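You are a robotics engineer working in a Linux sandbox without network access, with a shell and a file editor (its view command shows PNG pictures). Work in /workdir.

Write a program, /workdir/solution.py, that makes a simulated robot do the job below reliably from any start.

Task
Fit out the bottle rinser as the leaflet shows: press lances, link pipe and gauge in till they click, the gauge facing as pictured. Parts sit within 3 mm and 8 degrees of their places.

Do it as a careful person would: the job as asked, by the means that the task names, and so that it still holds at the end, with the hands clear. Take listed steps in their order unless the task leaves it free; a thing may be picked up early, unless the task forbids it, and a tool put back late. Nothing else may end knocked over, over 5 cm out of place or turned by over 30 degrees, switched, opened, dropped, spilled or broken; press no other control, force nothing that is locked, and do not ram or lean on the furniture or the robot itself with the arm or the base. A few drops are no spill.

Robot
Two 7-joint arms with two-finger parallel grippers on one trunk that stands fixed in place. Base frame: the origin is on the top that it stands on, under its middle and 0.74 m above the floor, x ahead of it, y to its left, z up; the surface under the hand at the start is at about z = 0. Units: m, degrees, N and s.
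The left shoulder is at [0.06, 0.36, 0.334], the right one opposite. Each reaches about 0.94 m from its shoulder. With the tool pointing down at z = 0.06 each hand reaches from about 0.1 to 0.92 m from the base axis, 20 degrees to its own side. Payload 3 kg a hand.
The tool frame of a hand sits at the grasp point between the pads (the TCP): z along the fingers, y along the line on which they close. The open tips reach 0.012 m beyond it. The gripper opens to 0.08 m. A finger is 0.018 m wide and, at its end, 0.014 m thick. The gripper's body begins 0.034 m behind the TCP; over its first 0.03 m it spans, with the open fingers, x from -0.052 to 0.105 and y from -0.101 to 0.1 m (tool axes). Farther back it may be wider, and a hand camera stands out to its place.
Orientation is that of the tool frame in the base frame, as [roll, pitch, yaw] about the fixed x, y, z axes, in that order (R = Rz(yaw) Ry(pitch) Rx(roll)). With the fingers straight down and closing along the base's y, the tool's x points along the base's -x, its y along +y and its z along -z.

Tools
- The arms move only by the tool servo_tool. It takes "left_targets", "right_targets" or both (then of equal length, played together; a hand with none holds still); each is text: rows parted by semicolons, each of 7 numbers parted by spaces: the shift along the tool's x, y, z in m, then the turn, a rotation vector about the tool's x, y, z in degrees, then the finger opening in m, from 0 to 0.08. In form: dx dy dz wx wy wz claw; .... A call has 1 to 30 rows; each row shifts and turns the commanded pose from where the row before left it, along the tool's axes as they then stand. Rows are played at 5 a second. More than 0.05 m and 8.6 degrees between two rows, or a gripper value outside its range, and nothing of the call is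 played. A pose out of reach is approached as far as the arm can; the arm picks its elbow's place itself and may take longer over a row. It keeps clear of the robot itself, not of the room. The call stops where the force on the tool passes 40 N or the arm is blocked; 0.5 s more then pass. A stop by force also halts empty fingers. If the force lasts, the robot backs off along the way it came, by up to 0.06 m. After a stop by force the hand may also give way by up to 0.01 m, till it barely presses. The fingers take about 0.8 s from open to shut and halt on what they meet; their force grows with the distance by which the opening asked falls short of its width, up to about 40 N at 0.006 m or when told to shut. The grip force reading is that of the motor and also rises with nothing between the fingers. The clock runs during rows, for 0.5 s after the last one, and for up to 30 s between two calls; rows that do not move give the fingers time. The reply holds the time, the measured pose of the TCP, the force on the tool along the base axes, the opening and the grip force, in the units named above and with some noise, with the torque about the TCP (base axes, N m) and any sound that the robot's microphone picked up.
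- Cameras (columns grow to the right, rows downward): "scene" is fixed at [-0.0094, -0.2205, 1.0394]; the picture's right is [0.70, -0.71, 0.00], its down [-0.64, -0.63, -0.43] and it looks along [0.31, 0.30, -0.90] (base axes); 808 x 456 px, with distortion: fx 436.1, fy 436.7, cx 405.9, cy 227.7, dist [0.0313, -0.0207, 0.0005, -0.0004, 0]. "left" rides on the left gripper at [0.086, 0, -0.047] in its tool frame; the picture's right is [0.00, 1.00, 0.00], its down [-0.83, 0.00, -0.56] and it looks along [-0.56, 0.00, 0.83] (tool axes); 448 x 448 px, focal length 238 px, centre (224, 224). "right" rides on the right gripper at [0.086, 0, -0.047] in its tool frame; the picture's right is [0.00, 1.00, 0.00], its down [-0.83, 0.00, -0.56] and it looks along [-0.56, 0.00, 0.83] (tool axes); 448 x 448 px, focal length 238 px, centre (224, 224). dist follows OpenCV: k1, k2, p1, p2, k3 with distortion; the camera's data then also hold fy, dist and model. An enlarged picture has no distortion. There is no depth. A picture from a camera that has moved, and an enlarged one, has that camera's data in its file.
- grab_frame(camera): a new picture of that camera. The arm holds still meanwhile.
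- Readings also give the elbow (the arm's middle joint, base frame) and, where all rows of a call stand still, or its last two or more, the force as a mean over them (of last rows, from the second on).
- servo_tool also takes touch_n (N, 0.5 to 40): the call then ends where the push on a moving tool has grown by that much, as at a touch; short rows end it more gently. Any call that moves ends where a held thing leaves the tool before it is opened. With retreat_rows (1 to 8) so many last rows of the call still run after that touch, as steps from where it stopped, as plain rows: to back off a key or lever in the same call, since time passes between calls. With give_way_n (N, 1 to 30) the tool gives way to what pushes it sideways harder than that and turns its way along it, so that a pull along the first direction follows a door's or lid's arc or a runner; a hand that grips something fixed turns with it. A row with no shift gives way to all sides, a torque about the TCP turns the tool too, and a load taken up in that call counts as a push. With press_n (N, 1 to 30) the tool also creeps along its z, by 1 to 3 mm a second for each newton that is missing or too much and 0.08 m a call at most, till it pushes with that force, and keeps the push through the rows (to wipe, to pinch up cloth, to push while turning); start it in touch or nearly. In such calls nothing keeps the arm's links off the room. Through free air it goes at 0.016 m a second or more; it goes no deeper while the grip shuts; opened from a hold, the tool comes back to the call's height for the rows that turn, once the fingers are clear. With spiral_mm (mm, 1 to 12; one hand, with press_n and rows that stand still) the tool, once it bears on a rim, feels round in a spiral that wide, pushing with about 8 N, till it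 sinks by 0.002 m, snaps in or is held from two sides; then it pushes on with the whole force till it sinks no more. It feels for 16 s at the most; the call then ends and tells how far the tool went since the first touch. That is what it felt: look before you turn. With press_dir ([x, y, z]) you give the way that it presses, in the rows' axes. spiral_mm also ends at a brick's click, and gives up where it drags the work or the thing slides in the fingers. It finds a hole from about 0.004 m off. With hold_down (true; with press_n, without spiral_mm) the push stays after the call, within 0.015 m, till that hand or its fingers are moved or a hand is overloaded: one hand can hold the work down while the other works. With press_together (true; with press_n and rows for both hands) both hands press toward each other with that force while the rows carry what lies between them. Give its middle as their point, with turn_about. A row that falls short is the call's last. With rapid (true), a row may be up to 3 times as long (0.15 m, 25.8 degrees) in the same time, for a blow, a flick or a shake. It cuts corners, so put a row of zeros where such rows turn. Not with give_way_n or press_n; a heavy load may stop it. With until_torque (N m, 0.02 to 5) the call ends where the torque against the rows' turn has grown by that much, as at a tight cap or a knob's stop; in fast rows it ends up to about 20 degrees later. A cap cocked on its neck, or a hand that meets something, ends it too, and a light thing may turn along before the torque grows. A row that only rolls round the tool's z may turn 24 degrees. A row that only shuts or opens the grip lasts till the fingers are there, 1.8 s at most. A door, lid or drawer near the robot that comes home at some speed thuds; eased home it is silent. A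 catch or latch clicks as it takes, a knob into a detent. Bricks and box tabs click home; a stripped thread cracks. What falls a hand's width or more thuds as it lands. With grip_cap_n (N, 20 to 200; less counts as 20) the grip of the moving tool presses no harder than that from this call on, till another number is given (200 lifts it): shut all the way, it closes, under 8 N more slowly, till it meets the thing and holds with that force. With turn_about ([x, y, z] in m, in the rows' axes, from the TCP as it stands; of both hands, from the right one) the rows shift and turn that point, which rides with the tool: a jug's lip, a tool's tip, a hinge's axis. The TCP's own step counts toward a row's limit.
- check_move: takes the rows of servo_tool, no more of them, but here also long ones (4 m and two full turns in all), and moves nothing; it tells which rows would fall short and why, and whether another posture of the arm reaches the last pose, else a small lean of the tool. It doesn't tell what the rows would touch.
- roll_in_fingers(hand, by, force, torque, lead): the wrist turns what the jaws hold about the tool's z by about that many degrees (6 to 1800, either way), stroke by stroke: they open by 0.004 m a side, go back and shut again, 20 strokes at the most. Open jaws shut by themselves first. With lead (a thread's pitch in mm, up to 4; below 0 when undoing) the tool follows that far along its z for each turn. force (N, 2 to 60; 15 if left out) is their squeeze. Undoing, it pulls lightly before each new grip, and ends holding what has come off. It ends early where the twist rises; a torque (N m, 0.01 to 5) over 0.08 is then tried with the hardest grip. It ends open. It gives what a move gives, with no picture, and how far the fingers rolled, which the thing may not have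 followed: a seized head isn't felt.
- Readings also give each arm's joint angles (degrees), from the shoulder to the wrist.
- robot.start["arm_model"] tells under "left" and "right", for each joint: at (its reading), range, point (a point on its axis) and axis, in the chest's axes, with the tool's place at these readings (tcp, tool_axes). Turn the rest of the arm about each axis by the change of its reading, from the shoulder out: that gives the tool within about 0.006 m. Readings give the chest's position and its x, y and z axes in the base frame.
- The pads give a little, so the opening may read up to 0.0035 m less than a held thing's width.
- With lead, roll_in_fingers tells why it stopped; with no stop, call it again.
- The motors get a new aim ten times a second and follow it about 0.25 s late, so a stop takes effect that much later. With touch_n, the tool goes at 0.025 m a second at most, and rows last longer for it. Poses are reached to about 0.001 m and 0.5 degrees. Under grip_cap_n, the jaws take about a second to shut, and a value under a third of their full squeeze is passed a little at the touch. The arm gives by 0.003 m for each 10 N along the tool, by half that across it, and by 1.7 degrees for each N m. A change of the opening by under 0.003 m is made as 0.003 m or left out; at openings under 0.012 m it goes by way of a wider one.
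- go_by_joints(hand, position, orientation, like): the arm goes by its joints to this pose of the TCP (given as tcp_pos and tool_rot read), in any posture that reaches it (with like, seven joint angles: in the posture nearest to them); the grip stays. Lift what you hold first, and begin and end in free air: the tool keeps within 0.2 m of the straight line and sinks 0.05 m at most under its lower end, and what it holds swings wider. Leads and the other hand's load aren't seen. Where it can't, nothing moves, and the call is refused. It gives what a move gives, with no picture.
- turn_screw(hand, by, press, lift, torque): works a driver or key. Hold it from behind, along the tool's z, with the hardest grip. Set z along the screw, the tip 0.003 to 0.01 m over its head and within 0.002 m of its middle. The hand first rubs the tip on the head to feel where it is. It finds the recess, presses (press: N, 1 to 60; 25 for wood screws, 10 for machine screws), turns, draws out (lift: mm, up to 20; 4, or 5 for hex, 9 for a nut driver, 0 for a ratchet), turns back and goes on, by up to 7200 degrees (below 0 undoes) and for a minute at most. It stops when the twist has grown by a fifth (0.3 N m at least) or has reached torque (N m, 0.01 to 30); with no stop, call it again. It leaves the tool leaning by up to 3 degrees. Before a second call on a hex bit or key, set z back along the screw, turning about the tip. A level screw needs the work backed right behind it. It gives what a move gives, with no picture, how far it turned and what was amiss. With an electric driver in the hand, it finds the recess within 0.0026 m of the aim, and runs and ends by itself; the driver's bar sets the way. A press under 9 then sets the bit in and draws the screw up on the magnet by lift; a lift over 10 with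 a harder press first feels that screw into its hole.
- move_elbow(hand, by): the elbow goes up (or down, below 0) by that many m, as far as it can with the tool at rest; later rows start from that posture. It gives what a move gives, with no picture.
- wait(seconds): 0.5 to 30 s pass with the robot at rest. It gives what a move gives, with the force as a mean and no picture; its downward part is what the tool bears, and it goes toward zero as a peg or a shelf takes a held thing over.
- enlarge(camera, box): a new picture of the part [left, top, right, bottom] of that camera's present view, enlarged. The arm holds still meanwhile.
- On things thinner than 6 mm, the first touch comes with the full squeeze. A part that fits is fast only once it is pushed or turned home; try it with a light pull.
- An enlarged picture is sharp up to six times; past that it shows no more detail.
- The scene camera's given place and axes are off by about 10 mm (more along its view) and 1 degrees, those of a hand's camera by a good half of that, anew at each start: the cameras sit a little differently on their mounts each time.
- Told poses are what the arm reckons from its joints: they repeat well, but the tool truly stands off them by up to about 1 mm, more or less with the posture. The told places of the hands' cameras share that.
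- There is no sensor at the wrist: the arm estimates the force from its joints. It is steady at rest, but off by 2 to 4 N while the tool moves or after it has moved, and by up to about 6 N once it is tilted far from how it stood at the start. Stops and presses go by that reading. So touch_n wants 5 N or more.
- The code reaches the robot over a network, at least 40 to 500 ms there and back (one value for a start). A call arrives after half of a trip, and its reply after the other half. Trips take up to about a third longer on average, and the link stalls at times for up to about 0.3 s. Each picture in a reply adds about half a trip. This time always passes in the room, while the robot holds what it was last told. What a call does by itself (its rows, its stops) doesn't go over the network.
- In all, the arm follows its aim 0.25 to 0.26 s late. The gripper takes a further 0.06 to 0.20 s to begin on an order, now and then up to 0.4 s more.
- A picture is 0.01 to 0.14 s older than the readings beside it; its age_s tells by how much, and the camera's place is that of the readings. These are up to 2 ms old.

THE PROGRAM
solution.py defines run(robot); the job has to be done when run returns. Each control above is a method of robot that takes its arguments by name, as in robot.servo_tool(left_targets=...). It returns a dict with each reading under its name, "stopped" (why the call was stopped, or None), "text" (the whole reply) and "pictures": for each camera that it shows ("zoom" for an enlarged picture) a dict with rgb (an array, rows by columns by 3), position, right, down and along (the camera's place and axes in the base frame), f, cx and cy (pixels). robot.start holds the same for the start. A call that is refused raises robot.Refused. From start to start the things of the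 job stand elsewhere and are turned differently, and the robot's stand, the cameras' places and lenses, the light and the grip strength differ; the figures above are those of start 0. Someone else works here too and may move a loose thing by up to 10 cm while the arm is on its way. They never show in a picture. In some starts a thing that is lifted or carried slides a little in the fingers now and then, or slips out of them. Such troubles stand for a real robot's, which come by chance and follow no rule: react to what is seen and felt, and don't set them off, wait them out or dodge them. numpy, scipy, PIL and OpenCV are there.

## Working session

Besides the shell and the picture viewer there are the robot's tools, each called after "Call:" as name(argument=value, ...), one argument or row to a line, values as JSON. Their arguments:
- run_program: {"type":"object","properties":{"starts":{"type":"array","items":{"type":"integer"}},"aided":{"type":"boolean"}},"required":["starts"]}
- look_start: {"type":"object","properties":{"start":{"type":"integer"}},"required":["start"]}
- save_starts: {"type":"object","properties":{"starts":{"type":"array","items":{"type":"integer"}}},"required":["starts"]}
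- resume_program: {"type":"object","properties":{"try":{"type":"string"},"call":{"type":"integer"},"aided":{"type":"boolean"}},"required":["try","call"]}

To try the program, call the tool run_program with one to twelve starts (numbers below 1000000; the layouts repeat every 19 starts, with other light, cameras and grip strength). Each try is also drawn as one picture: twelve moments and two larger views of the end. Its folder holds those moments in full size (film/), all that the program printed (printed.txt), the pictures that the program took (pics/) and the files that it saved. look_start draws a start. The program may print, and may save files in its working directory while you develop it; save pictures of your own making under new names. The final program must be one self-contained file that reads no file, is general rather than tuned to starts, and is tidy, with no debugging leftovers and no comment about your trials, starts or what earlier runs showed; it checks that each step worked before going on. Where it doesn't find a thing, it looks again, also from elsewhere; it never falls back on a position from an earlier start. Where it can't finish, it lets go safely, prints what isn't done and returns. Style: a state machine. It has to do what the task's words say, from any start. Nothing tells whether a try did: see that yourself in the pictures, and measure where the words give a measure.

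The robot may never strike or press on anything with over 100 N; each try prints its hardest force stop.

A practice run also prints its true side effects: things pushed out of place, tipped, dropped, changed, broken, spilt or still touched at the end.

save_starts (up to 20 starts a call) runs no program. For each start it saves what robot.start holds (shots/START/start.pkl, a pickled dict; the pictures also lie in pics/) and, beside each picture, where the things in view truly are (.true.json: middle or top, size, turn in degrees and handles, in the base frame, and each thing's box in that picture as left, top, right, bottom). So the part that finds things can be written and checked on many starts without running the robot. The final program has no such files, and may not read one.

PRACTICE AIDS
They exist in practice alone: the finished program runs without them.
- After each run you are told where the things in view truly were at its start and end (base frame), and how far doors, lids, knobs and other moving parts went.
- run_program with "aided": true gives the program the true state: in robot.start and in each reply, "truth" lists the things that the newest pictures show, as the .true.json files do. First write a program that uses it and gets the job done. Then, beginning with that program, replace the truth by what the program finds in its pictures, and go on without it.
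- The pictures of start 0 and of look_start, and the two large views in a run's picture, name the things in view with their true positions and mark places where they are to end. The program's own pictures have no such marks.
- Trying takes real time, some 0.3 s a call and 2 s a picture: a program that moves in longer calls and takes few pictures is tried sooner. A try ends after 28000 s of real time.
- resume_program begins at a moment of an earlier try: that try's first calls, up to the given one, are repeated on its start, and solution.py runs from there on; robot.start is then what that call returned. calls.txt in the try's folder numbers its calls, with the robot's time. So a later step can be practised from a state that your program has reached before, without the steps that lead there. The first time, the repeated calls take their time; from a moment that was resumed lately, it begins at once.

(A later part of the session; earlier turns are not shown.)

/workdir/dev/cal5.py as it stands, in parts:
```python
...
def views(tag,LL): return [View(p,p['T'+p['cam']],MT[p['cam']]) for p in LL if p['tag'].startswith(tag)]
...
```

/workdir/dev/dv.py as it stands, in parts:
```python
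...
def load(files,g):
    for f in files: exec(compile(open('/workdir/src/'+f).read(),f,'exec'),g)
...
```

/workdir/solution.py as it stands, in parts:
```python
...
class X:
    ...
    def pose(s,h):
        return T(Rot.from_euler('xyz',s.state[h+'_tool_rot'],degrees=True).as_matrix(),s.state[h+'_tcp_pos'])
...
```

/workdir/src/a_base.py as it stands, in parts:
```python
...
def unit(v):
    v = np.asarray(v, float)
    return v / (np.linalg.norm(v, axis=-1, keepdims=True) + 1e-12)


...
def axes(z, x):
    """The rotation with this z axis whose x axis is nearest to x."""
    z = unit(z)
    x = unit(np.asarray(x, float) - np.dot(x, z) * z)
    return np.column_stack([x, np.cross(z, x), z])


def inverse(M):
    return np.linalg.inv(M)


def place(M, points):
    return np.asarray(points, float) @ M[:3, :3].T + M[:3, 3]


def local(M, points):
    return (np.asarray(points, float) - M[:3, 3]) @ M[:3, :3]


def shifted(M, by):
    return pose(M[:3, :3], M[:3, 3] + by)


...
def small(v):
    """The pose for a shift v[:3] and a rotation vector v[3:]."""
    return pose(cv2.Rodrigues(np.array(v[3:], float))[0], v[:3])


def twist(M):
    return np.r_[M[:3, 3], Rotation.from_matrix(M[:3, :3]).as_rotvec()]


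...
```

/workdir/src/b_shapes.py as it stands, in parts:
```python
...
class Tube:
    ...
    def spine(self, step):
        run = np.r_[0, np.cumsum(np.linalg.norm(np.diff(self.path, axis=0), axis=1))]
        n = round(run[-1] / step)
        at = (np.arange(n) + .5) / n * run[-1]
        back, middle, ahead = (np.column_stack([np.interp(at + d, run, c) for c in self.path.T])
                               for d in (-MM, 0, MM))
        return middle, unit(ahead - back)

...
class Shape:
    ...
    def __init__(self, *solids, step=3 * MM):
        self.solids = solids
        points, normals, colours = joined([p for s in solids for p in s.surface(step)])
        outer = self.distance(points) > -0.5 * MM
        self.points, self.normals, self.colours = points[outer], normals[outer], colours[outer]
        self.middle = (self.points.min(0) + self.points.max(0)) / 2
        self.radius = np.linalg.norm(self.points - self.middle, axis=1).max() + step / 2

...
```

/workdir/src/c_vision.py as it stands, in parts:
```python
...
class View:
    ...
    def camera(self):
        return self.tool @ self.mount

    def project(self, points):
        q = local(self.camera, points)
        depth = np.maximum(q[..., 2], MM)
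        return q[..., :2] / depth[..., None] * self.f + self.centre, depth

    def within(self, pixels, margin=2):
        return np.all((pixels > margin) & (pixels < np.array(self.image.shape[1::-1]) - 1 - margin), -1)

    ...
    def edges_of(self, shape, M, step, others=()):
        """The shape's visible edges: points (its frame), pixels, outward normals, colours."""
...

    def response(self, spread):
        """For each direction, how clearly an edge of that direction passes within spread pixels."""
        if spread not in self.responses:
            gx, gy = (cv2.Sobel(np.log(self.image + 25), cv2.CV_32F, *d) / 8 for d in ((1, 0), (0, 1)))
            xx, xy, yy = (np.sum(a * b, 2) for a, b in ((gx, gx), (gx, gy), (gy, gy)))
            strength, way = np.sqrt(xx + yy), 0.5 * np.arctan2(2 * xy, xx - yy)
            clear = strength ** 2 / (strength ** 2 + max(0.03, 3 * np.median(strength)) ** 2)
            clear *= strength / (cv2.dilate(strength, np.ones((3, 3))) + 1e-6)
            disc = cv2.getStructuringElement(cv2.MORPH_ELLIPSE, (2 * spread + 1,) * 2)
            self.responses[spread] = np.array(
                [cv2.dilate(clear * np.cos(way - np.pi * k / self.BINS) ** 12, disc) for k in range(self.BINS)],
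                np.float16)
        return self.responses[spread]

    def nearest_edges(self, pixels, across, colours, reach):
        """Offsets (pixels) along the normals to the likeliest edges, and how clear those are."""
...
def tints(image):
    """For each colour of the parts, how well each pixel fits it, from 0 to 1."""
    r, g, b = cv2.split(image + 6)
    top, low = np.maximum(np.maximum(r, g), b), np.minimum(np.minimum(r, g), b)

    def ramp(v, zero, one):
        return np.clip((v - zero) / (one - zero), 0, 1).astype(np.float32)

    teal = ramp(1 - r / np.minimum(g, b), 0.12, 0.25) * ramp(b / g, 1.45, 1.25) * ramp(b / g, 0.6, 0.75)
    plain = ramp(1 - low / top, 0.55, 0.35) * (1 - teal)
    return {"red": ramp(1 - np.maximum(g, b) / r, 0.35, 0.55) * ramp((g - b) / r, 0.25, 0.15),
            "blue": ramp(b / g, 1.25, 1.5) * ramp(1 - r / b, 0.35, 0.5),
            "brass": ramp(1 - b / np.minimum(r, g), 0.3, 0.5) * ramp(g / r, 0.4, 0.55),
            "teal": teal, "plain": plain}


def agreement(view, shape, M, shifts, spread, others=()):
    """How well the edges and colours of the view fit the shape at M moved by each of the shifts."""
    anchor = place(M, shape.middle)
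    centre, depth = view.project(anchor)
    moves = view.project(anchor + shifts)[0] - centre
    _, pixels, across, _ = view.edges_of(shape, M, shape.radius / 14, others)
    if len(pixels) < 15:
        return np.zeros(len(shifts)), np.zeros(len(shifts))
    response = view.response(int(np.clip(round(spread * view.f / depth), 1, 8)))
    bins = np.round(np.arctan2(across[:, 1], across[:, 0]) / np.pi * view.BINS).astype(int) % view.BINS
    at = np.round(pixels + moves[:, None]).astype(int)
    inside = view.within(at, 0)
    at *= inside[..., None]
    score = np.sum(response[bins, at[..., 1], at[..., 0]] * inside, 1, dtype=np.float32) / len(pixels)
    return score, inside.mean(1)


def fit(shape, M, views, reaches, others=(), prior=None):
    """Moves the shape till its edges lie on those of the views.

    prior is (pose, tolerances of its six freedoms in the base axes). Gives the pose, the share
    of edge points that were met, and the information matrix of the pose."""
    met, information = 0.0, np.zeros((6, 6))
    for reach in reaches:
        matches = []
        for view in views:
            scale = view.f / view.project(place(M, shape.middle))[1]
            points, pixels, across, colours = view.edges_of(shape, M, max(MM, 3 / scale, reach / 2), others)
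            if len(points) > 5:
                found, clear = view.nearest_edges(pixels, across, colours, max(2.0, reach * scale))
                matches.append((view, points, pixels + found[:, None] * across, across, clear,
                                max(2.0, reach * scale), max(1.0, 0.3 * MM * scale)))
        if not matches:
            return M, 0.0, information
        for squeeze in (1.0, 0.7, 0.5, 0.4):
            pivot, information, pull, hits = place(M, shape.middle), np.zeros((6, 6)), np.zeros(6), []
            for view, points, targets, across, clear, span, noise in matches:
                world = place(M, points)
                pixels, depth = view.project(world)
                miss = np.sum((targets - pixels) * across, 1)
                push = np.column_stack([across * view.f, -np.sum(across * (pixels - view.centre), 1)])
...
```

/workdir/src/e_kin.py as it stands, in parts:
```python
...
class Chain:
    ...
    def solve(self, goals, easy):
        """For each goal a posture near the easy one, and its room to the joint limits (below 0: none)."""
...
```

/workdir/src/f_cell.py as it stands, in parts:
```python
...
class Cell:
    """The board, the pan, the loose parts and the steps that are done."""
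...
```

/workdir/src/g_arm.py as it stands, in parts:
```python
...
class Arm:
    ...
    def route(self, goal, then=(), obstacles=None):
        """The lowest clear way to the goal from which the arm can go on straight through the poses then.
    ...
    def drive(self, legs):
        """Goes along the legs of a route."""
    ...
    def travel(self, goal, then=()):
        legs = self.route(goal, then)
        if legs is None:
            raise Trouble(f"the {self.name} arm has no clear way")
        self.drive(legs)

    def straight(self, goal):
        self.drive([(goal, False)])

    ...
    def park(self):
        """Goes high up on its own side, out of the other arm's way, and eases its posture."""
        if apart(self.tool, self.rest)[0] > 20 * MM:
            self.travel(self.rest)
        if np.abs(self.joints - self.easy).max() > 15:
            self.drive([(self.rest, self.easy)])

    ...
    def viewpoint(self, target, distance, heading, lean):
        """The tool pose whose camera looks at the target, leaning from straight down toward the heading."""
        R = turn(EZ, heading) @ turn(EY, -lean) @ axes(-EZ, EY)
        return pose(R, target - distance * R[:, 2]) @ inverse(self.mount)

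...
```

```bash
cd /workdir; python3 - <<'E'
p='/workdir/src/c_vision.py'; s=open(p).read()
i=s.index('def agreement(')
s=s[:i]+'''def agreement(view, shape, M, shifts, spread, others=()):
    """How well the edges and colours of the view fit the shape at M moved by each of the shifts."""
    anchor = place(M, shape.middle)
    centre, depth = view.project(anchor)
    moves = view.project(anchor + shifts)[0] - centre

    def mean_of(images, layers, pixels):
        at = np.round(pixels + moves[:, None]).astype(int)
        inside = view.within(at, 0)
        at *= inside[..., None]
        return np.mean(images[layers, at[..., 1], at[..., 0]] * inside, 1, dtype=np.float32)

    _, pixels, across, _ = view.edges_of(shape, M, min(shape.radius / 12, 6 * MM), others)
    if len(pixels) < 15:
        return np.zeros(len(shifts))
    bins = np.round(np.arctan2(across[:, 1], across[:, 0]) / np.pi * view.BINS).astype(int) % view.BINS
    edges = mean_of(view.response(int(np.clip(round(spread * view.f / depth), 1, 8))), bins, pixels)
    colours = [mean_of(view.tints[colour][None], 0, pixels)
               for colour, pixels in view.faces_of(shape, M).items() if colour in view.tints]
    return edges * (0.4 + 0.6 * np.mean(colours, 0)) if colours else edges


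def fit(shape, M, views, reaches, others=(), prior=None):
    """Moves the shape till its edges lie on those of the views, looking for them within the reaches (mm).

    prior is (expected pose, frame, tolerances of the six freedoms in that frame). Gives the pose
    and the share of the edge points that were met."""
    met = 0.0
    for reach in np.array(reaches) * MM:
        matches = []
        for view in views:
            scale = view.f / view.project(place(M, shape.middle))[1]
            points, pixels, across, colours = view.edges_of(shape, M, max(MM, 3 / scale, reach / 2), others)
            if len(points) > 5:
                found, clear = view.nearest_edges(pixels, across, colours, max(2.0, reach * scale))
                matches.append((view, points, pixels + found[:, None] * across, across, clear,
                                max(2.0, reach * scale), max(1.0, 0.3 * MM * scale)))
        if not matches:
            return M, 0.0
        for squeeze in (1.0, 0.7, 0.5, 0.4):
            frame = prior[1] if prior else pose(p=place(M, shape.middle))
            stiffness, pull, hits = np.diag([1 / 0.01 ** 2] * 3 + [1 / 0.3 ** 2] * 3), np.zeros(6), []
            for view, points, targets, across, clear, span, noise in matches:
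                world = place(M, points)
                pixels, depth = view.project(world)
                miss = np.sum((targets - pixels) * across, 1)
                push = np.column_stack([across * view.f, -np.sum(across * (pixels - view.centre), 1)])
                push = push / depth[:, None] @ view.camera[:3, :3].T @ frame[:3, :3]
                J = np.hstack([push, np.cross(local(frame, world), push)])
                weight = clear * np.clip(1 - (miss / max(1.3 * span * squeeze, 1.5)) ** 2, 0, 1) ** 2
                weight /= max(noise, span / 3) ** 2 * 4
                stiffness += J.T @ (J * weight[:, None])
                pull += J.T @ (miss * weight)
                hits.append((np.abs(miss) < max(1.0, 1.5 * noise)) * np.minimum(2 * clear, 1))
            if prior:
                stiffness += np.diag(1 / np.square(prior[2]))
                pull += twist(inverse(frame) @ prior[0] @ inverse(M) @ frame) / np.square(prior[2])
            M = frame @ small(np.linalg.solve(stiffness, pull)) @ inverse(frame) @ M
            met = np.concatenate(hits).mean()
    return M, met


def tolerances(millimetres, degrees):
    return np.r_[np.array(millimetres) * MM, np.radians(degrees)]


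def grid(x, y, z=(0,)):
    """All shifts with these parts, given in mm."""
    return np.array(list(itertools.product(x, y, z))) * MM
'''
s=s.replace('''    def response(self, spread):''','''    def faces_of(self, shape, M):
        """For each colour, pixels of the shape's faces that are turned to the camera."""
        facing = np.sum(shape.normals * unit(local(M, self.camera[:3, 3]) - shape.points), 1) > 0.5
        points = {colour: shape.points[facing & (shape.colours == colour)] for colour in shape.palette}
        return {colour: self.project(place(M, p[::len(p) // 40 + 1]))[0] for colour, p in points.items() if len(p)}

    def response(self, spread):''')
s=s.replace('''            "teal": teal, "plain": plain}''','''            "teal": teal, "white": plain, "black": plain, "dial": plain}''')
open(p,'w').write(s)
p='/workdir/src/b_shapes.py'; s=open(p).read()
s=s.replace('''        self.middle = (self.points.min(0) + self.points.max(0)) / 2
''','''        self.palette = np.unique(self.colours)
        self.middle = (self.points.min(0) + self.points.max(0)) / 2
''')
open(p,'w').write(s)
E
cat > src/h_find.py <<'E'


# ---------------------------------------------------------------- finding things

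COARSE_TO_FINE, FINE = (5, 3.5, 2.5, 1.5, 1, 0.7), (2, 1.5, 1, 0.7)


def ray(view, pixel, heights):
    """The points at these heights that appear at a pixel."""
    eye, way = view.camera[:3, 3], view.camera[:3, :3] @ np.r_[(pixel - view.centre) / view.f, 1]
    return eye + np.outer((np.array(heights) - eye[2]) / min(way[2], -0.1), way)


def blobs(view, colour, smallest):
    """The middles of the patches of a colour, largest first; smallest is an area on the table."""
    _, _, stats, middles = cv2.connectedComponentsWithStats(np.uint8(view.tints[colour] > 0.5))
    area = stats[:, cv2.CC_STAT_AREA] * (view.camera[2, 3] / view.f) ** 2
    return [middles[k] for k in np.argsort(-area) if k and area[k] > smallest]


def recognise(kind, point, views, others=(), span=12):
    """The pose of a thing whose mark lies within span (mm) of a point, and how well it fits the views."""
    steps = np.linspace(-span, span, 9)
    shifts, trials = grid(steps, steps, steps[::2]), []
    for R in kind.rests:
        M = pose(R, point - R @ kind.mark * MM)
        score = sum(agreement(view, kind.shape, M, shifts, span / 5 * MM) for view in views)
        trials.append((score.max(), shifted(M, shifts[score.argmax()])))
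    trials.sort(key=lambda trial: -trial[0])
    fits = [fit(kind.shape, M, views, COARSE_TO_FINE, others) for _, M in trials[:5]]
    return fit(kind.shape, max(fits, key=lambda found: found[1])[0], views, FINE, others)


def locate_sockets(M, views, span, others=()):
    """The pose of the pan, looked for within span (mm) of M, and how well it fits the views."""
    steps = np.arange(-span, span + 1, 1.5)
    shifts = grid(steps, steps)
    trials = [(score.max(), shifted(M, shifts[score.argmax()] + z * MM * EZ)) for z in range(-span, span + 1, 4)
              for score in [sum(agreement(view, SOCKETS, shifted(M, z * MM * EZ), shifts, MM, others)
                                for view in views)]]
    return fit(SOCKETS, max(trials, key=lambda trial: trial[0])[1], views, (3, 2) + FINE, others)


def calibrate(sightings, pan):
    """Finds how the cameras sit on the hands from (arm, tool pose, pan in the camera's frame) triples.
    Corrects the arms' mounts; gives the pan's pose and the misfits of the sightings."""
    arms = list(dict.fromkeys(arm for arm, _, _ in sightings))

    def unpack(x):
        return pan @ small(x[:6]), {arm: NOMINAL_MOUNT @ small(v) for arm, v in zip(arms, x[6:].reshape(-1, 6))}

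    def misfits(x):
        M, mounts = unpack(x)
        return np.array([twist(inverse(M) @ tool @ mounts[arm] @ seen) for arm, tool, seen in sightings])

    def residuals(x):
        M = unpack(x)[0]
        return np.r_[(misfits(x) / tolerances([0.5] * 3, (0.4, 0.4, 0.2))).ravel(),
                     (x[6:].reshape(-1, 6) / tolerances([8] * 3, [1] * 3)).ravel(),
                     (M[2, 3] - SOCKET_HEIGHT) / (0.5 * MM), M[:2, 2] / np.radians(0.15)]

    x = least_squares(residuals, np.zeros(6 + 6 * len(arms)), loss="soft_l1", x_scale=MM).x
    M, mounts = unpack(x)
    for arm in arms:
        arm.mount[:] = mounts[arm]
    return M, np.linalg.norm(misfits(x)[:, :3], axis=1)
E
cat > dev/collect.py <<'E'

def run(robot):
    import pickle,time
    np.set_printoptions(precision=4,suppress=True,linewidth=160)
    cell,readings=Cell(),dict(robot.start)
    left,right=arms=[Arm(robot,h,readings,cell) for h in HANDS]
    left.other,right.other=right,left
    log=[]
    def look(arm,tag,*a):
        v=arm.look(*a); p=readings['pictures']['zoom' if a else arm.name]
        log.append(dict(tag=tag,cam=arm.name,pic={k:p[k] for k in('rgb','f','cx','cy')},tool=arm.tool,other=arm.other.tool,w=arm.width,truth=readings.get('truth'),target=a)); return v
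    try:
        for arm in arms:
            T=arm.tool; arm.straight(pose(T[:3,:3],[0.38,T[1,3],max(T[2,3],0.3)]))
        left.park()
        right.travel(right.viewpoint(np.array([0.36,0,0]),0.45,0,0))
        v=look(right,'first')
        for px in blobs(v,'brass',400e-6)[:4]:
            p=ray(v,px,[0.036])[0]; z=look(right,'panzoom',p,0.2); t=time.time()
            M,met=recognise(PAN,p,[z],span=16); print('pan',M[:3,3],np.degrees(twist(M)[3:]),met,time.time()-t)
            if met>0.6: break
        M=pose(axes(EZ,M[:3,0]),[*M[:2,3],SOCKET_HEIGHT])
        cell.pan=M; cell.board=M@BOARD_UNDER_PAN
        S=[]
        for arm,s in((right,1),(left,-1)):
            arm.other.park()
            for heading,lean in((0,0),(0,34),(s*70,34),(s*130,30),(-s*70,25)):
                legs=arm.route(arm.viewpoint(M[:3,3],0.22,heading,lean))
                if legs is None: print('no route',arm.name,heading,lean); continue
                arm.drive(legs); v=look(arm,'cal',M[:3,3],0.11)
                P,met=locate_sockets(M,[v],16); print(arm.name,heading,lean,[l[1] for l in legs],round(met,2),P[:3,3],arm.joints)
                if met>0.7: S.append((arm,v.tool,inverse(v.camera)@P))
        cell.pan,mis=calibrate(S,M); cell.board=cell.pan@BOARD_UNDER_PAN
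        print('pan',cell.pan[:3,3],np.degrees(twist(cell.pan)[3:]),'misfit',mis*1000)
        for a in arms: print(a.name,twist(inverse(NOMINAL_MOUNT)@a.mount)*[1e3,1e3,1e3,57.3,57.3,57.3])
        arm=left; c=cell.board[:3,3]
        for tag,T in(('A',arm.viewpoint(c+[0.10,0,0],0.42,0,0)),('B',arm.viewpoint(c+[0.07,0,0],0.46,0,25))):
            arm.travel(T); look(arm,'wide'+tag); truth=readings['truth']
            for t in truth:
                if t['name'] in('neck cup','link pipe','rinser gauge','spray lance'):
                    look(arm,t['name']+tag,np.array(t['centre']),0.07)
    finally:
        pickle.dump(dict(log=log,mounts={a.name:a.mount for a in arms},pan=cell.pan),open('log.pkl','wb'))
E
cat src/[a-h]_*.py dev/collect.py > solution.py
cat > dev/t1.py <<'E'
from dv import *
load(sorted(os.listdir('src')),globals())
import json
print(sorted(os.listdir('runs/003_start6/pics')))
L4=pickle.load(open('runs/004_start6/log2.pkl','rb'))
for i in(3,4,6,17):
    p=L4[i]; print(i,p['position'],p['along'],p['f'])
d=pickle.load(open('shots/6/start.pkl','rb'))
cell=Cell()
left,right=arms=[Arm(None,h,d,cell) for h in HANDS]
left.other,right.other=right,left
for a in arms: print(a.easy,a.rest[:3,3],a.chain.spine(a.easy[None]))
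t=time.time();print(left.route(left.rest),time.time()-t)
E
python3 dev/t1.py
```

```text
['000_left.json', '000_left.png', '000_right.json', '000_right.png', '000_scene.json', '000_scene.png', '005_right.json', '005_right.png', '006_zoom.json', '006_zoom.png', '007_zoom.json', '007_zoom.png', '008_zoom.json', '008_zoom.png', '009_zoom.json', '009_zoom.png', '010_zoom.json', '010_zoom.png', '011_zoom.json', '011_zoom.png', '012_zoom.json', '012_zoom.png', '013_zoom.json', '013_zoom.png', '016_right.json', '016_right.png', '017_zoom.json', '017_zoom.png', '018_scene.json', '018_scene.png']
3 [0.3805 0.0062 0.2596] [ 0.0012 -0.0018 -1.    ] 1438.5
4 [0.3804 0.0062 0.2597] [ 0.0015 -0.0018 -1.    ] 917.7
6 [0.1991 0.0057 0.2198] [ 0.7069 -0.001  -0.7073] 994.9
17 [ 0.399  -0.2073  0.2971] [ 0.0026  0.5648 -0.8253] 237.6
[ -7.3839 -42.5539   1.7533 113.2677   1.2598 109.2699  -5.6902] [0.3299 0.378  0.62  ] [[[ 0.0599  0.36    0.3339]
  [-0.0915  0.3378  0.6225]
  [ 0.2423  0.3693  0.827 ]
  [ 0.3299  0.378   0.827 ]]]
[ -0.5626 -42.5411  -1.6025 113.2711  -1.1434 109.2576  -2.0973] [ 0.3301 -0.378   0.62  ] [[[ 0.0601 -0.36    0.3339]
  [-0.0928 -0.3609  0.6225]
  [ 0.2422 -0.3747  0.827 ]
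  [ 0.3302 -0.378   0.827 ]]]
[(array([[-1.    , -0.0017,  0.    ,  0.5823],
       [-0.0017,  1.    , -0.    ,  0.2114],
       [-0.    , -0.    , -1.    ,  0.3051],
       [ 0.    ,  0.    ,  0.    ,  1.    ]]), False), (array([[-1.    ,  0.    , -0.    ,  0.3299],
       [ 0.    ,  1.    , -0.    ,  0.378 ],
       [ 0.    , -0.    , -1.    ,  0.62  ],
       [ 0.    ,  0.    ,  0.    ,  1.    ]]), False), (array([[-1.    ,  0.    , -0.    ,  0.3299],
       [ 0.    ,  1.    , -0.    ,  0.378 ],
       [ 0.    , -0.    , -1.    ,  0.62  ],
       [ 0.    ,  0.    ,  0.    ,  1.    ]]), False)] 0.04114985466003418
```

Call:
run_program(
  starts=[0,15],
  aided=true,
)

```text
start 0: the program ran to its end; ended at 70 s after 48 calls; force stops 0; side effects: none; picture: runs/007_start0/film.png
truly, at the start (base frame, m): neck cup middle [0.3, -0.185, 0.03], turned 23.0 degrees; neck cup middle [0.337, -0.271, 0.03], turned 125.0 degrees; neck cup middle [0.164, -0.087, 0.03], turned -149.0 degrees; spray lance middle [0.376, 0.175, 0.059], turned -90.0 degrees; spray lance middle [0.306, 0.23, 0.059], turned -90.0 degrees; spray lance middle [0.236, 0.175, 0.059], turned -90.0 degrees; link pipe middle [0.156, 0.016, 0.017], turned -96.0 degrees; rinser gauge middle [0.212, 0.109, 0.021], turned 132.0 degrees; rinser leaflet middle [0.571, 0.013, 0.133], turned -92.0 degrees; rinser pan middle [0.331, 0.005, 0.032], turned -90.0 degrees
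truly, at the end (base frame, m): neck cup middle [0.3, -0.185, 0.03], turned 23.0 degrees; neck cup middle [0.337, -0.271, 0.03], turned 125.0 degrees; neck cup middle [0.164, -0.087, 0.03], turned -149.0 degrees; spray lance middle [0.376, 0.175, 0.059], turned -90.0 degrees; spray lance middle [0.306, 0.23, 0.059], turned -90.0 degrees; spray lance middle [0.236, 0.175, 0.059], turned -90.0 degrees; link pipe middle [0.156, 0.016, 0.017], turned -96.0 degrees; rinser gauge middle [0.212, 0.109, 0.021], turned 132.0 degrees; rinser pan middle [0.331, 0.005, 0.032], turned -90.0 degrees; teal work board middle [0.301, 0.0, 0.013], turned -90.0 degrees; rinser leaflet middle [0.571, 0.013, 0.133], turned -92.0 degrees
pan [ 0.3233 -0.002   0.0597] [ 1.1468  0.2133 -0.0558] 0.85593283 3.1182005405426025
right 0 0 [False, False, False] 0.92 [ 0.3246 -0.0013  0.0618] [ 22.8  14.2  19.1 123.   18.8  70.9  31.7]
right 0 34 [False, False, False] 0.95 [ 0.3204 -0.0014  0.0596] [ 30.8  -8.1  27.6 151.    7.1  36.5  52.4]
right 70 34 [False, False, False] 0.97 [ 0.3253 -0.0064  0.0596] [ 35.1  -9.9  17.7 153.5   4.7  36.2 -21.3]
right 130 30 [False, False, False] 0.97 [ 0.3306 -0.0036  0.0597] [ 37.2  -4.7  14.1 147.4  -4.8  38.4 -75. ]
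right -70 25 [False, True, False] 0.97 [0.3236 0.0035 0.0604] [ 29.   -5.   25.8 148.7  18.6  31.7 109.2]
left 0 0 [False, False, False] 0.94 [0.334  0.0068 0.0464] [ 19.9  14.8  22.3 122.7  18.1  70.5  32.6]
left 0 34 [False, False, False] 0.98 [0.3368 0.0072 0.0521] [ 28.2  -7.7  30.5 150.3   6.8  36.6  53.1]
left -70 34 [False, False, False] 0.97 [ 0.336 -0.008  0.052] [ 32.7  -9.4  20.7 152.8   5.3  36.3 -21.2]
left -130 30 [False, False, False] 0.67 [ 0.3221 -0.0163  0.0452] [ 34.6  -4.5  16.9 147.   -4.7  38.4 -74.9]
left 70 25 [False, True, False] 0.97 [0.3228 0.0123 0.0508] [ 27.6  -4.3  27.2 148.   18.3  31.8 109.5]
pan [ 0.3261 -0.0002  0.0539] [0.0008 0.0366 0.0173] misfit [0.1846 0.0505 0.3759 0.3374 0.3623 0.1089 0.3189 0.5553 0.4976]
left [-5.7525 -6.054  -7.5588  0.4715 -0.3654 -0.4031]
right [ 0.4769  1.0868  7.898  -0.1322  0.1882  0.0286]

start 15: the program ran to its end; ended at 71 s after 49 calls; force stops 0; side effects: none; picture: runs/007_start15/film.png
truly, at the start (base frame, m): neck cup middle [0.429, -0.195, 0.03], turned 20.0 degrees; neck cup middle [0.358, -0.32, 0.018], turned -29.0 degrees; neck cup middle [0.234, -0.122, 0.03], turned -107.0 degrees; spray lance middle [0.426, 0.175, 0.059], turned -90.0 degrees; spray lance middle [0.356, 0.23, 0.059], turned -90.0 degrees; spray lance middle [0.286, 0.175, 0.059], turned -90.0 degrees; link pipe middle [0.229, -0.213, 0.019], turned 97.0 degrees; rinser gauge middle [0.308, 0.243, 0.021], turned -127.0 degrees; rinser leaflet middle [0.613, -0.012, 0.133], turned -88.0 degrees; rinser pan middle [0.381, 0.006, 0.032], turned -90.0 degrees
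truly, at the end (base frame, m): neck cup middle [0.429, -0.195, 0.03], turned 20.0 degrees; neck cup middle [0.358, -0.32, 0.018], turned -29.0 degrees; neck cup middle [0.234, -0.122, 0.03], turned -107.0 degrees; spray lance middle [0.426, 0.175, 0.059], turned -90.0 degrees; spray lance middle [0.356, 0.23, 0.059], turned -90.0 degrees; spray lance middle [0.286, 0.175, 0.059], turned -90.0 degrees; link pipe middle [0.229, -0.213, 0.019], turned 97.0 degrees; rinser gauge middle [0.308, 0.243, 0.021], turned -127.0 degrees; rinser pan middle [0.381, 0.006, 0.032], turned -90.0 degrees; teal work board middle [0.351, 0.0, 0.013], turned -90.0 degrees; rinser leaflet middle [0.613, -0.012, 0.133], turned -88.0 degrees
pan [0.3766 0.001  0.0489] [-0.3795 -0.9546  0.2325] 0.89832324 3.1747326850891113
right 0 0 [False, False, False] 0.92 [0.3753 0.0018 0.0483] [ 18.1  21.2  21.2 113.2  14.2  74.5  32.5]
right 0 34 [False, False, False] 0.95 [0.3783 0.0017 0.0493] [ 26.2  -2.3  26.2 144.9   2.1  37.2  50.8]
right 70 34 [False, False, False] 0.96 [0.3755 0.0038 0.0494] [ 26.2  -4.   21.  146.9   2.3  36.8 -24.4]
right 130 30 [False, False, False] 0.96 [0.3727 0.0016 0.0489] [ 26.3   1.1  20.1 140.4  -7.   39.6 -78.3]
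right -70 25 [False, True, False] 0.94 [ 0.3774 -0.001   0.0489] [ 28.8   1.   20.3 141.8  13.6  33.4 108.1]
left 0 0 [False, False, False] 0.94 [0.3787 0.0001 0.0627] [ 11.   22.2  28.6 113.8  11.4  73.8  34.5]
left 0 34 [False, False, False] 0.96 [0.3727 0.0006 0.0626] [ 18.2  -2.8  34.1 145.3   2.6  37.   50.3]
left -70 34 [False, False, False] 0.97 [0.375  0.0032 0.0624] [ 19.3  -4.3  27.7 147.    3.2  37.1 -25.9]
left -130 30 [False, False, False] 0.96 [0.3774 0.0021 0.0626] [ 19.9   0.7  26.3 141.1  -7.2  38.7 -78.2]
left 70 25 [False, True, False] 0.95 [ 0.3754 -0.0012  0.0628] [ 23.    1.   25.8 141.7  13.7  34.1 107.9]
pan [0.3757 0.0004 0.0539] [0.0205 0.0239 0.1862] misfit [0.1736 0.2516 0.2003 0.396  0.2891 0.5803 0.1913 0.2982 0.2508 0.2993]
left [ 0.3162 -2.0841  8.7525  0.1055 -0.097   0.0159]
right [-2.4904  2.4921 -5.4418  0.5809  0.2958  0.0421]
```

```bash
cd /workdir; python3 - <<'E'
p='/workdir/dev/collect.py'; s=open(p).read()
s=s.replace("P,met=locate_sockets(M,[v],16); print(arm.name,heading,lean,[l[1] for l in legs],round(met,2),P[:3,3],arm.joints)","P,met=locate_sockets(M,[v],20 if not any(a is arm for a,_,_ in S) else 12); mets.append(round(float(met),2))")
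s=s.replace("if met>0.7: S.append((arm,v.tool,inverse(v.camera)@P))","if met>0.8: S.append((arm,v.tool,inverse(v.camera)@P)); M=calibrate(S,M)[0]")
s=s.replace("S=[]","S=[];mets=[]").replace("'misfit',mis*1000)","'misfit',mis.max()*1000,mets)")
s=s.replace("        for a in arms: print(a.name,twist","        if 0: print(a.name,twist")
s=s.replace("print('pan',M[:3,3],np.degrees(twist(M)[3:]),met,time.time()-t)","print('first',round(met,2))")
open(p,'w').write(s)
E
cat src/[a-h]_*.py dev/collect.py > solution.py; ls -la --time-style=full-iso runs/007_start*/log.pkl runs/007_start*/pics/000_left.png
```

```text
-rw-r--r-- 1 agent agent 18126557 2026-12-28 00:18:07.598737627 +0000 runs/007_start0/log.pkl
-rw-r--r-- 1 agent agent   317226 1970-01-01 00:00:00.000000000 +0000 runs/007_start0/pics/000_left.png
-rw-r--r-- 1 agent agent 18126557 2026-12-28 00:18:07.118737610 +0000 runs/007_start15/log.pkl
-rw-r--r-- 1 agent agent   245704 1970-01-01 00:00:00.000000000 +0000 runs/007_start15/pics/000_left.png
```

Call:
run_program(
  starts=[1,2,3,4,5,7,8,9,11,14,18],
  aided=true,
)

```text
start 1: the program ran to its end; ended at 64 s after 48 calls; force stops 0; side effects: none; picture: runs/008_start1/film.png
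truly, at the start (base frame, m): neck cup middle [0.386, -0.22, 0.03], turned -90.0 degrees; neck cup middle [0.308, -0.28, 0.03], turned -90.0 degrees; neck cup middle [0.223, -0.313, 0.03], turned 61.0 degrees; spray lance middle [0.376, 0.125, 0.059], turned -90.0 degrees; spray lance middle [0.306, 0.18, 0.059], turned -90.0 degrees; spray lance middle [0.236, 0.125, 0.059], turned -90.0 degrees; link pipe middle [0.19, -0.129, 0.019], turned -158.0 degrees; rinser gauge middle [0.199, -0.23, 0.021], turned -27.0 degrees; rinser leaflet middle [0.567, -0.036, 0.133], turned -88.0 degrees; rinser pan middle [0.331, -0.044, 0.032], turned -90.0 degrees
truly, at the end (base frame, m): neck cup middle [0.386, -0.22, 0.03], turned -90.0 degrees; neck cup middle [0.308, -0.28, 0.03], turned -90.0 degrees; neck cup middle [0.223, -0.313, 0.03], turned 61.0 degrees; spray lance middle [0.376, 0.125, 0.059], turned -90.0 degrees; spray lance middle [0.306, 0.18, 0.059], turned -90.0 degrees; spray lance middle [0.236, 0.125, 0.059], turned -90.0 degrees; link pipe middle [0.19, -0.129, 0.019], turned -158.0 degrees; rinser gauge middle [0.199, -0.23, 0.021], turned -27.0 degrees; rinser pan middle [0.331, -0.044, 0.032], turned -90.0 degrees; teal work board middle [0.301, -0.05, 0.013], turned -90.0 degrees; rinser leaflet middle [0.567, -0.036, 0.133], turned -88.0 degrees
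first 0.93
pan [ 0.3261 -0.0497  0.0539] [ 0.0028 -0.0305  0.0871] misfit 0.6880369077502784 [0.96, 0.96, 0.98, 0.97, 0.96, 0.96, 0.96, 0.98, 0.96, 0.96]

start 2: the program crashed; ended at 7 s after 3 calls; force stops 0; side effects: none; picture: runs/008_start2/film.png
truly, at the start (base frame, m): neck cup middle [0.436, -0.27, 0.03], turned -90.0 degrees; neck cup middle [0.335, -0.365, 0.03], turned -4.0 degrees; neck cup middle [0.24, -0.255, 0.03], turned 101.0 degrees; spray lance middle [0.426, 0.075, 0.059], turned -90.0 degrees; spray lance middle [0.356, 0.13, 0.059], turned -90.0 degrees; spray lance middle [0.286, 0.075, 0.059], turned -90.0 degrees; link pipe middle [0.275, -0.129, 0.019], turned 78.0 degrees; rinser gauge middle [0.468, 0.159, 0.021], turned 75.0 degrees; rinser leaflet middle [0.618, -0.118, 0.133], turned -92.0 degrees; rinser pan middle [0.381, -0.094, 0.032], turned -90.0 degrees
truly, at the end (base frame, m): neck cup middle [0.436, -0.27, 0.03], turned -90.0 degrees; neck cup middle [0.335, -0.365, 0.03], turned -4.0 degrees; neck cup middle [0.24, -0.255, 0.03], turned 101.0 degrees; spray lance middle [0.426, 0.075, 0.059], turned -90.0 degrees; spray lance middle [0.356, 0.13, 0.059], turned -90.0 degrees; spray lance middle [0.286, 0.075, 0.059], turned -90.0 degrees; link pipe middle [0.275, -0.129, 0.019], turned 78.0 degrees; rinser gauge middle [0.468, 0.159, 0.021], turned 75.0 degrees; rinser pan middle [0.381, -0.094, 0.032], turned -90.0 degrees
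Traceback (most recent call last):
  File "solution.py", line 1047, in run
    left.park()
    ~~~~~~~~~^^
  File "solution.py", line 941, in park
    self.travel(self.rest)
    ~~~~~~~~~~~^^^^^^^^^^^
  File "solution.py", line 916, in travel
    self.drive(legs)
    ~~~~~~~~~~^^^^^^
  File "solution.py", line 907, in drive
    raise Trouble(f"the {self.name} arm {stopped}")
<run_path>.Trouble: the left arm stopped in row 8 (left hand): the arm was blocked; the commanded pose is now the measured one

start 3: the program ran to its end; ended at 68 s after 49 calls; force stops 0; side effects: none; picture: runs/008_start3/film.png
truly, at the start (base frame, m): neck cup middle [0.386, -0.205, 0.03], turned -58.0 degrees; neck cup middle [0.474, -0.24, 0.03], turned -166.0 degrees; neck cup middle [0.265, 0.046, 0.03], turned -12.0 degrees; spray lance middle [0.426, 0.175, 0.059], turned -90.0 degrees; spray lance middle [0.356, 0.23, 0.059], turned -90.0 degrees; spray lance middle [0.286, 0.175, 0.059], turned -90.0 degrees; link pipe middle [0.291, -0.281, 0.018], turned 0.0 degrees; rinser gauge middle [0.248, 0.145, 0.021], turned -78.0 degrees; rinser leaflet middle [0.625, 0.023, 0.133], turned -91.0 degrees
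truly, at the end (base frame, m): neck cup middle [0.386, -0.205, 0.03], turned -58.0 degrees; neck cup middle [0.474, -0.24, 0.03], turned -166.0 degrees; neck cup middle [0.265, 0.046, 0.03], turned -12.0 degrees; spray lance middle [0.426, 0.175, 0.059], turned -90.0 degrees; spray lance middle [0.356, 0.23, 0.059], turned -90.0 degrees; spray lance middle [0.286, 0.175, 0.059], turned -90.0 degrees; link pipe middle [0.291, -0.281, 0.018], turned 0.0 degrees; rinser gauge middle [0.248, 0.145, 0.021], turned -78.0 degrees; rinser pan middle [0.381, 0.006, 0.032], turned -90.0 degrees; teal work board middle [0.351, 0.0, 0.013], turned -90.0 degrees; rinser leaflet middle [0.625, 0.023, 0.133], turned -91.0 degrees
first 0.93
pan [ 0.3761 -0.0001  0.054 ] [0.0052 0.0046 0.0037] misfit 0.3768664835845382 [0.94, 0.96, 0.96, 0.97, 0.97, 0.94, 0.96, 0.98, 0.96, 0.96]

start 4: the program ran to its end; ended at 69 s after 48 calls; force stops 0; side effects: none; picture: runs/008_start4/film.png
truly, at the start (base frame, m): neck cup middle [0.436, -0.22, 0.03], turned -90.0 degrees; neck cup middle [0.412, -0.353, 0.02], turned -47.0 degrees; neck cup middle [0.239, -0.319, 0.03], turned 9.0 degrees; spray lance middle [0.426, 0.125, 0.059], turned -90.0 degrees; spray lance middle [0.356, 0.18, 0.059], turned -90.0 degrees; spray lance middle [0.286, 0.125, 0.059], turned -90.0 degrees; link pipe middle [0.251, -0.105, 0.038], turned -90.0 degrees; rinser gauge middle [0.212, -0.08, 0.021], turned 174.0 degrees; rinser leaflet middle [0.62, -0.134, 0.133], turned -91.0 degrees; rinser pan middle [0.381, -0.044, 0.032], turned -90.0 degrees; teal work board middle [0.351, -0.05, 0.013], turned -90.0 degrees
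truly, at the end (base frame, m): neck cup middle [0.436, -0.22, 0.03], turned -90.0 degrees; neck cup middle [0.412, -0.353, 0.02], turned -47.0 degrees; neck cup middle [0.239, -0.319, 0.03], turned 9.0 degrees; spray lance middle [0.426, 0.125, 0.059], turned -90.0 degrees; spray lance middle [0.356, 0.18, 0.059], turned -90.0 degrees; spray lance middle [0.286, 0.125, 0.059], turned -90.0 degrees; link pipe middle [0.251, -0.105, 0.038], turned -90.0 degrees; rinser gauge middle [0.212, -0.08, 0.021], turned 174.0 degrees; rinser pan middle [0.381, -0.044, 0.032], turned -90.0 degrees; teal work board middle [0.351, -0.05, 0.013], turned -90.0 degrees; rinser leaflet middle [0.62, -0.134, 0.133], turned -91.0 degrees
first 0.94
pan [ 0.376  -0.0497  0.0538] [ 0.0171 -0.0015  0.1067] misfit 0.3946786588135852 [0.94, 0.95, 0.98, 0.98, 0.97, 0.97, 0.97, 0.98, 0.97, 0.97]

start 5: the program ran to its end; ended at 65 s after 49 calls; force stops 0; side effects: none; picture: runs/008_start5/film.png
truly, at the start (base frame, m): neck cup middle [0.458, -0.173, 0.03], turned -105.0 degrees; neck cup middle [0.353, -0.302, 0.02], turned -168.0 degrees; neck cup middle [0.249, -0.27, 0.03], turned 150.0 degrees; spray lance middle [0.426, 0.175, 0.059], turned -90.0 degrees; spray lance middle [0.356, 0.23, 0.059], turned -90.0 degrees; spray lance middle [0.286, 0.175, 0.059], turned -90.0 degrees; link pipe middle [0.322, -0.195, 0.019], turned -168.0 degrees; rinser gauge middle [0.237, 0.114, 0.021], turned 68.0 degrees; rinser leaflet middle [0.612, 0.081, 0.133], turned -92.0 degrees; rinser pan middle [0.381, 0.006, 0.032], turned -90.0 degrees; teal work board middle [0.351, 0.0, 0.013], turned -90.0 degrees
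truly, at the end (base frame, m): neck cup middle [0.458, -0.173, 0.03], turned -105.0 degrees; neck cup middle [0.353, -0.302, 0.02], turned -168.0 degrees; neck cup middle [0.249, -0.27, 0.03], turned 150.0 degrees; spray lance middle [0.426, 0.175, 0.059], turned -90.0 degrees; spray lance middle [0.356, 0.23, 0.059], turned -90.0 degrees; spray lance middle [0.286, 0.175, 0.059], turned -90.0 degrees; link pipe middle [0.322, -0.195, 0.019], turned -168.0 degrees; rinser gauge middle [0.237, 0.114, 0.021], turned 68.0 degrees; rinser pan middle [0.381, 0.006, 0.032], turned -90.0 degrees; teal work board middle [0.351, 0.0, 0.013], turned -90.0 degrees; rinser leaflet middle [0.612, 0.081, 0.133], turned -92.0 degrees
first 0.91
pan [ 0.3758 -0.0001  0.0537] [-0.0035  0.0109 -0.0955] misfit 0.8437757328040124 [0.95, 0.95, 0.97, 0.96, 0.96, 0.94, 0.95, 0.98, 0.96, 0.96]

start 7: the program ran to its end; ended at 67 s after 45 calls; force stops 0; side effects: none; picture: runs/008_start7/film.png
truly, at the start (base frame, m): neck cup middle [0.371, -0.095, 0.03], turned -159.0 degrees; neck cup middle [0.281, -0.21, 0.02], turned 173.0 degrees; neck cup middle [0.178, -0.057, 0.03], turned 83.0 degrees; spray lance middle [0.376, 0.275, 0.059], turned -90.0 degrees; spray lance middle [0.306, 0.33, 0.059], turned -90.0 degrees; spray lance middle [0.236, 0.275, 0.059], turned -90.0 degrees; link pipe middle [0.247, 0.351, 0.019], turned 40.0 degrees; rinser gauge middle [0.188, 0.286, 0.021], turned -17.0 degrees; rinser leaflet middle [0.567, 0.101, 0.133], turned -94.0 degrees; rinser pan middle [0.331, 0.105, 0.032], turned -90.0 degrees; teal work board middle [0.301, 0.1, 0.013], turned -90.0 degrees
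truly, at the end (base frame, m): neck cup middle [0.371, -0.095, 0.03], turned -159.0 degrees; neck cup middle [0.281, -0.21, 0.02], turned 173.0 degrees; neck cup middle [0.178, -0.057, 0.03], turned 83.0 degrees; spray lance middle [0.376, 0.275, 0.059], turned -90.0 degrees; spray lance middle [0.306, 0.33, 0.059], turned -90.0 degrees; spray lance middle [0.236, 0.275, 0.059], turned -90.0 degrees; link pipe middle [0.247, 0.351, 0.019], turned 40.0 degrees; rinser gauge middle [0.188, 0.286, 0.021], turned -17.0 degrees; rinser pan middle [0.331, 0.105, 0.032], turned -90.0 degrees; teal work board middle [0.301, 0.1, 0.013], turned -90.0 degrees; rinser leaflet middle [0.567, 0.101, 0.133], turned -94.0 degrees
first 0.92
no route right -70 25
pan [0.3263 0.1002 0.0537] [ 0.0095 -0.015  -0.144 ] misfit 0.5127454356189912 [0.89, 0.96, 0.96, 0.95, 0.95, 0.96, 0.98, 0.97, 0.94]

start 8: the program ran to its end; ended at 71 s after 48 calls; force stops 0; side effects: none; picture: runs/008_start8/film.png
truly, at the start (base frame, m): neck cup middle [0.436, -0.12, 0.03], turned -90.0 degrees; neck cup middle [0.414, -0.211, 0.03], turned -16.0 degrees; neck cup middle [0.246, -0.205, 0.03], turned -62.0 degrees; spray lance middle [0.426, 0.225, 0.059], turned -90.0 degrees; spray lance middle [0.356, 0.28, 0.059], turned -90.0 degrees; spray lance middle [0.286, 0.225, 0.059], turned -90.0 degrees; link pipe middle [0.238, 0.1, 0.019], turned -59.0 degrees; rinser gauge middle [0.25, -0.099, 0.021], turned -37.0 degrees; rinser leaflet middle [0.622, 0.083, 0.133], turned -91.0 degrees; rinser pan middle [0.381, 0.055, 0.032], turned -90.0 degrees; teal work board middle [0.351, 0.05, 0.013], turned -90.0 degrees
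truly, at the end (base frame, m): neck cup middle [0.436, -0.12, 0.03], turned -90.0 degrees; neck cup middle [0.414, -0.211, 0.03], turned -16.0 degrees; neck cup middle [0.246, -0.205, 0.03], turned -62.0 degrees; spray lance middle [0.426, 0.225, 0.059], turned -90.0 degrees; spray lance middle [0.356, 0.28, 0.059], turned -90.0 degrees; spray lance middle [0.286, 0.225, 0.059], turned -90.0 degrees; link pipe middle [0.238, 0.1, 0.019], turned -59.0 degrees; rinser gauge middle [0.25, -0.099, 0.021], turned -37.0 degrees; rinser pan middle [0.381, 0.055, 0.032], turned -90.0 degrees; teal work board middle [0.351, 0.05, 0.013], turned -90.0 degrees; rinser leaflet middle [0.622, 0.083, 0.133], turned -91.0 degrees
first 0.85
pan [0.376  0.0498 0.0538] [ 0.0052 -0.01    0.0251] misfit 0.5240700168189416 [0.95, 0.97, 0.98, 0.97, 0.97, 0.94, 0.95, 0.98, 0.96, 0.96]

start 9: the program ran to its end; ended at 79 s after 48 calls; force stops 0; side effects: none; picture: runs/008_start9/film.png
truly, at the start (base frame, m): neck cup middle [0.469, -0.135, 0.03], turned 18.0 degrees; neck cup middle [0.368, -0.205, 0.03], turned 165.0 degrees; neck cup middle [0.28, -0.12, 0.03], turned -90.0 degrees; spray lance middle [0.426, 0.225, 0.059], turned -90.0 degrees; spray lance middle [0.356, 0.28, 0.059], turned -90.0 degrees; spray lance middle [0.286, 0.225, 0.059], turned -90.0 degrees; link pipe middle [0.248, -0.214, 0.017], turned 107.0 degrees; rinser gauge middle [0.241, 0.201, 0.021], turned -131.0 degrees; rinser leaflet middle [0.631, 0.059, 0.133], turned -91.0 degrees; rinser pan middle [0.381, 0.055, 0.032], turned -90.0 degrees
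truly, at the end (base frame, m): neck cup middle [0.469, -0.135, 0.03], turned 18.0 degrees; neck cup middle [0.368, -0.205, 0.03], turned 165.0 degrees; neck cup middle [0.28, -0.12, 0.03], turned -90.0 degrees; spray lance middle [0.426, 0.225, 0.059], turned -90.0 degrees; spray lance middle [0.356, 0.28, 0.059], turned -90.0 degrees; spray lance middle [0.286, 0.225, 0.059], turned -90.0 degrees; link pipe middle [0.248, -0.214, 0.017], turned 107.0 degrees; rinser gauge middle [0.241, 0.201, 0.021], turned -131.0 degrees; rinser pan middle [0.381, 0.055, 0.032], turned -90.0 degrees; teal work board middle [0.351, 0.05, 0.013], turned -90.0 degrees; rinser leaflet middle [0.631, 0.059, 0.133], turned -91.0 degrees
first 0.94
pan [0.3761 0.0498 0.0538] [ 0.0045 -0.0141  0.0501] misfit 0.5684430844682915 [0.94, 0.97, 0.96, 0.97, 0.96, 0.95, 0.96, 0.96, 0.97, 0.96]

start 11: the program ran to its end; ended at 71 s after 48 calls; force stops 0; side effects: none; picture: runs/008_start11/film.png
truly, at the start (base frame, m): neck cup middle [0.336, -0.17, 0.03], turned -90.0 degrees; neck cup middle [0.228, -0.262, 0.03], turned -70.0 degrees; neck cup middle [0.135, -0.15, 0.03], turned 16.0 degrees; spray lance middle [0.326, 0.175, 0.059], turned -90.0 degrees; spray lance middle [0.256, 0.23, 0.059], turned -90.0 degrees; spray lance middle [0.186, 0.175, 0.059], turned -90.0 degrees; link pipe middle [0.12, -0.226, 0.015], turned -24.0 degrees; rinser gauge middle [0.125, 0.146, 0.021], turned -57.0 degrees; rinser leaflet middle [0.516, -0.056, 0.133], turned -88.0 degrees; rinser pan middle [0.281, 0.005, 0.032], turned -90.0 degrees; teal work board middle [0.251, 0.0, 0.013], turned -90.0 degrees
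truly, at the end (base frame, m): neck cup middle [0.336, -0.17, 0.03], turned -90.0 degrees; neck cup middle [0.228, -0.262, 0.03], turned -70.0 degrees; neck cup middle [0.135, -0.15, 0.03], turned 16.0 degrees; spray lance middle [0.326, 0.175, 0.059], turned -90.0 degrees; spray lance middle [0.256, 0.23, 0.059], turned -90.0 degrees; spray lance middle [0.186, 0.175, 0.059], turned -90.0 degrees; link pipe middle [0.12, -0.226, 0.015], turned -24.0 degrees; rinser gauge middle [0.125, 0.146, 0.021], turned -57.0 degrees; rinser pan middle [0.281, 0.005, 0.032], turned -90.0 degrees; teal work board middle [0.251, 0.0, 0.013], turned -90.0 degrees; rinser leaflet middle [0.516, -0.056, 0.133], turned -88.0 degrees
first 0.93
pan [0.276  0.0002 0.0539] [ 0.0088 -0.0257  0.0618] misfit 0.6450643166771488 [0.94, 0.96, 0.97, 0.98, 0.96, 0.94, 0.96, 0.97, 0.97, 0.96]

start 14: the program ran to its end; ended at 67 s after 49 calls; force stops 0; side effects: none; picture: runs/008_start14/film.png
truly, at the start (base frame, m): neck cup middle [0.436, -0.17, 0.03], turned -90.0 degrees; neck cup middle [0.356, -0.302, 0.02], turned 179.0 degrees; neck cup middle [0.252, -0.236, 0.03], turned 32.0 degrees; spray lance middle [0.426, 0.175, 0.059], turned -90.0 degrees; spray lance middle [0.356, 0.23, 0.059], turned -90.0 degrees; spray lance middle [0.286, 0.175, 0.059], turned -90.0 degrees; link pipe middle [0.246, 0.019, 0.019], turned -167.0 degrees; rinser gauge middle [0.243, 0.115, 0.021], turned -100.0 degrees; rinser leaflet middle [0.616, -0.041, 0.133], turned -87.0 degrees; rinser pan middle [0.381, 0.005, 0.032], turned -90.0 degrees; teal work board middle [0.351, 0.0, 0.013], turned -90.0 degrees
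truly, at the end (base frame, m): neck cup middle [0.436, -0.17, 0.03], turned -90.0 degrees; neck cup middle [0.356, -0.302, 0.02], turned 179.0 degrees; neck cup middle [0.252, -0.236, 0.03], turned 32.0 degrees; spray lance middle [0.426, 0.175, 0.059], turned -90.0 degrees; spray lance middle [0.356, 0.23, 0.059], turned -90.0 degrees; spray lance middle [0.286, 0.175, 0.059], turned -90.0 degrees; link pipe middle [0.246, 0.019, 0.019], turned -167.0 degrees; rinser gauge middle [0.243, 0.115, 0.021], turned -100.0 degrees; rinser pan middle [0.381, 0.005, 0.032], turned -90.0 degrees; teal work board middle [0.351, 0.0, 0.013], turned -90.0 degrees; rinser leaflet middle [0.616, -0.041, 0.133], turned -87.0 degrees
first 0.94
pan [ 0.3758 -0.0004  0.0538] [-0.0074  0.0374  0.0004] misfit 0.5524425579016601 [0.96, 0.96, 0.98, 0.98, 0.97, 0.94, 0.96, 0.97, 0.96, 0.95]

start 18: the program ran to its end; ended at 65 s after 48 calls; force stops 0; side effects: none; picture: runs/008_start18/film.png
truly, at the start (base frame, m): neck cup middle [0.328, -0.174, 0.03], turned -39.0 degrees; neck cup middle [0.304, -0.278, 0.03], turned 28.0 degrees; neck cup middle [0.23, -0.17, 0.03], turned -90.0 degrees; spray lance middle [0.376, 0.175, 0.059], turned -90.0 degrees; spray lance middle [0.306, 0.23, 0.059], turned -90.0 degrees; spray lance middle [0.236, 0.175, 0.059], turned -90.0 degrees; link pipe middle [0.158, 0.011, 0.018], turned -89.0 degrees; rinser gauge middle [0.225, -0.235, 0.021], turned 42.0 degrees; rinser leaflet middle [0.572, -0.027, 0.133], turned -92.0 degrees; rinser pan middle [0.331, 0.005, 0.032], turned -90.0 degrees; teal work board middle [0.301, 0.0, 0.013], turned -90.0 degrees
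truly, at the end (base frame, m): neck cup middle [0.328, -0.174, 0.03], turned -39.0 degrees; neck cup middle [0.304, -0.278, 0.03], turned 28.0 degrees; neck cup middle [0.23, -0.17, 0.03], turned -90.0 degrees; spray lance middle [0.376, 0.175, 0.059], turned -90.0 degrees; spray lance middle [0.306, 0.23, 0.059], turned -90.0 degrees; spray lance middle [0.236, 0.175, 0.059], turned -90.0 degrees; link pipe middle [0.158, 0.011, 0.018], turned -89.0 degrees; rinser gauge middle [0.225, -0.235, 0.021], turned 42.0 degrees; rinser pan middle [0.331, 0.005, 0.032], turned -90.0 degrees; teal work board middle [0.301, 0.0, 0.013], turned -90.0 degrees; rinser leaflet middle [0.572, -0.027, 0.133], turned -92.0 degrees
first 0.9
pan [ 0.3261 -0.0002  0.0539] [ 0.0017 -0.0143  0.1857] misfit 0.9862489886357331 [0.96, 0.95, 0.55, 0.97, 0.97, 0.95, 0.95, 0.97, 0.97, 0.97]
```

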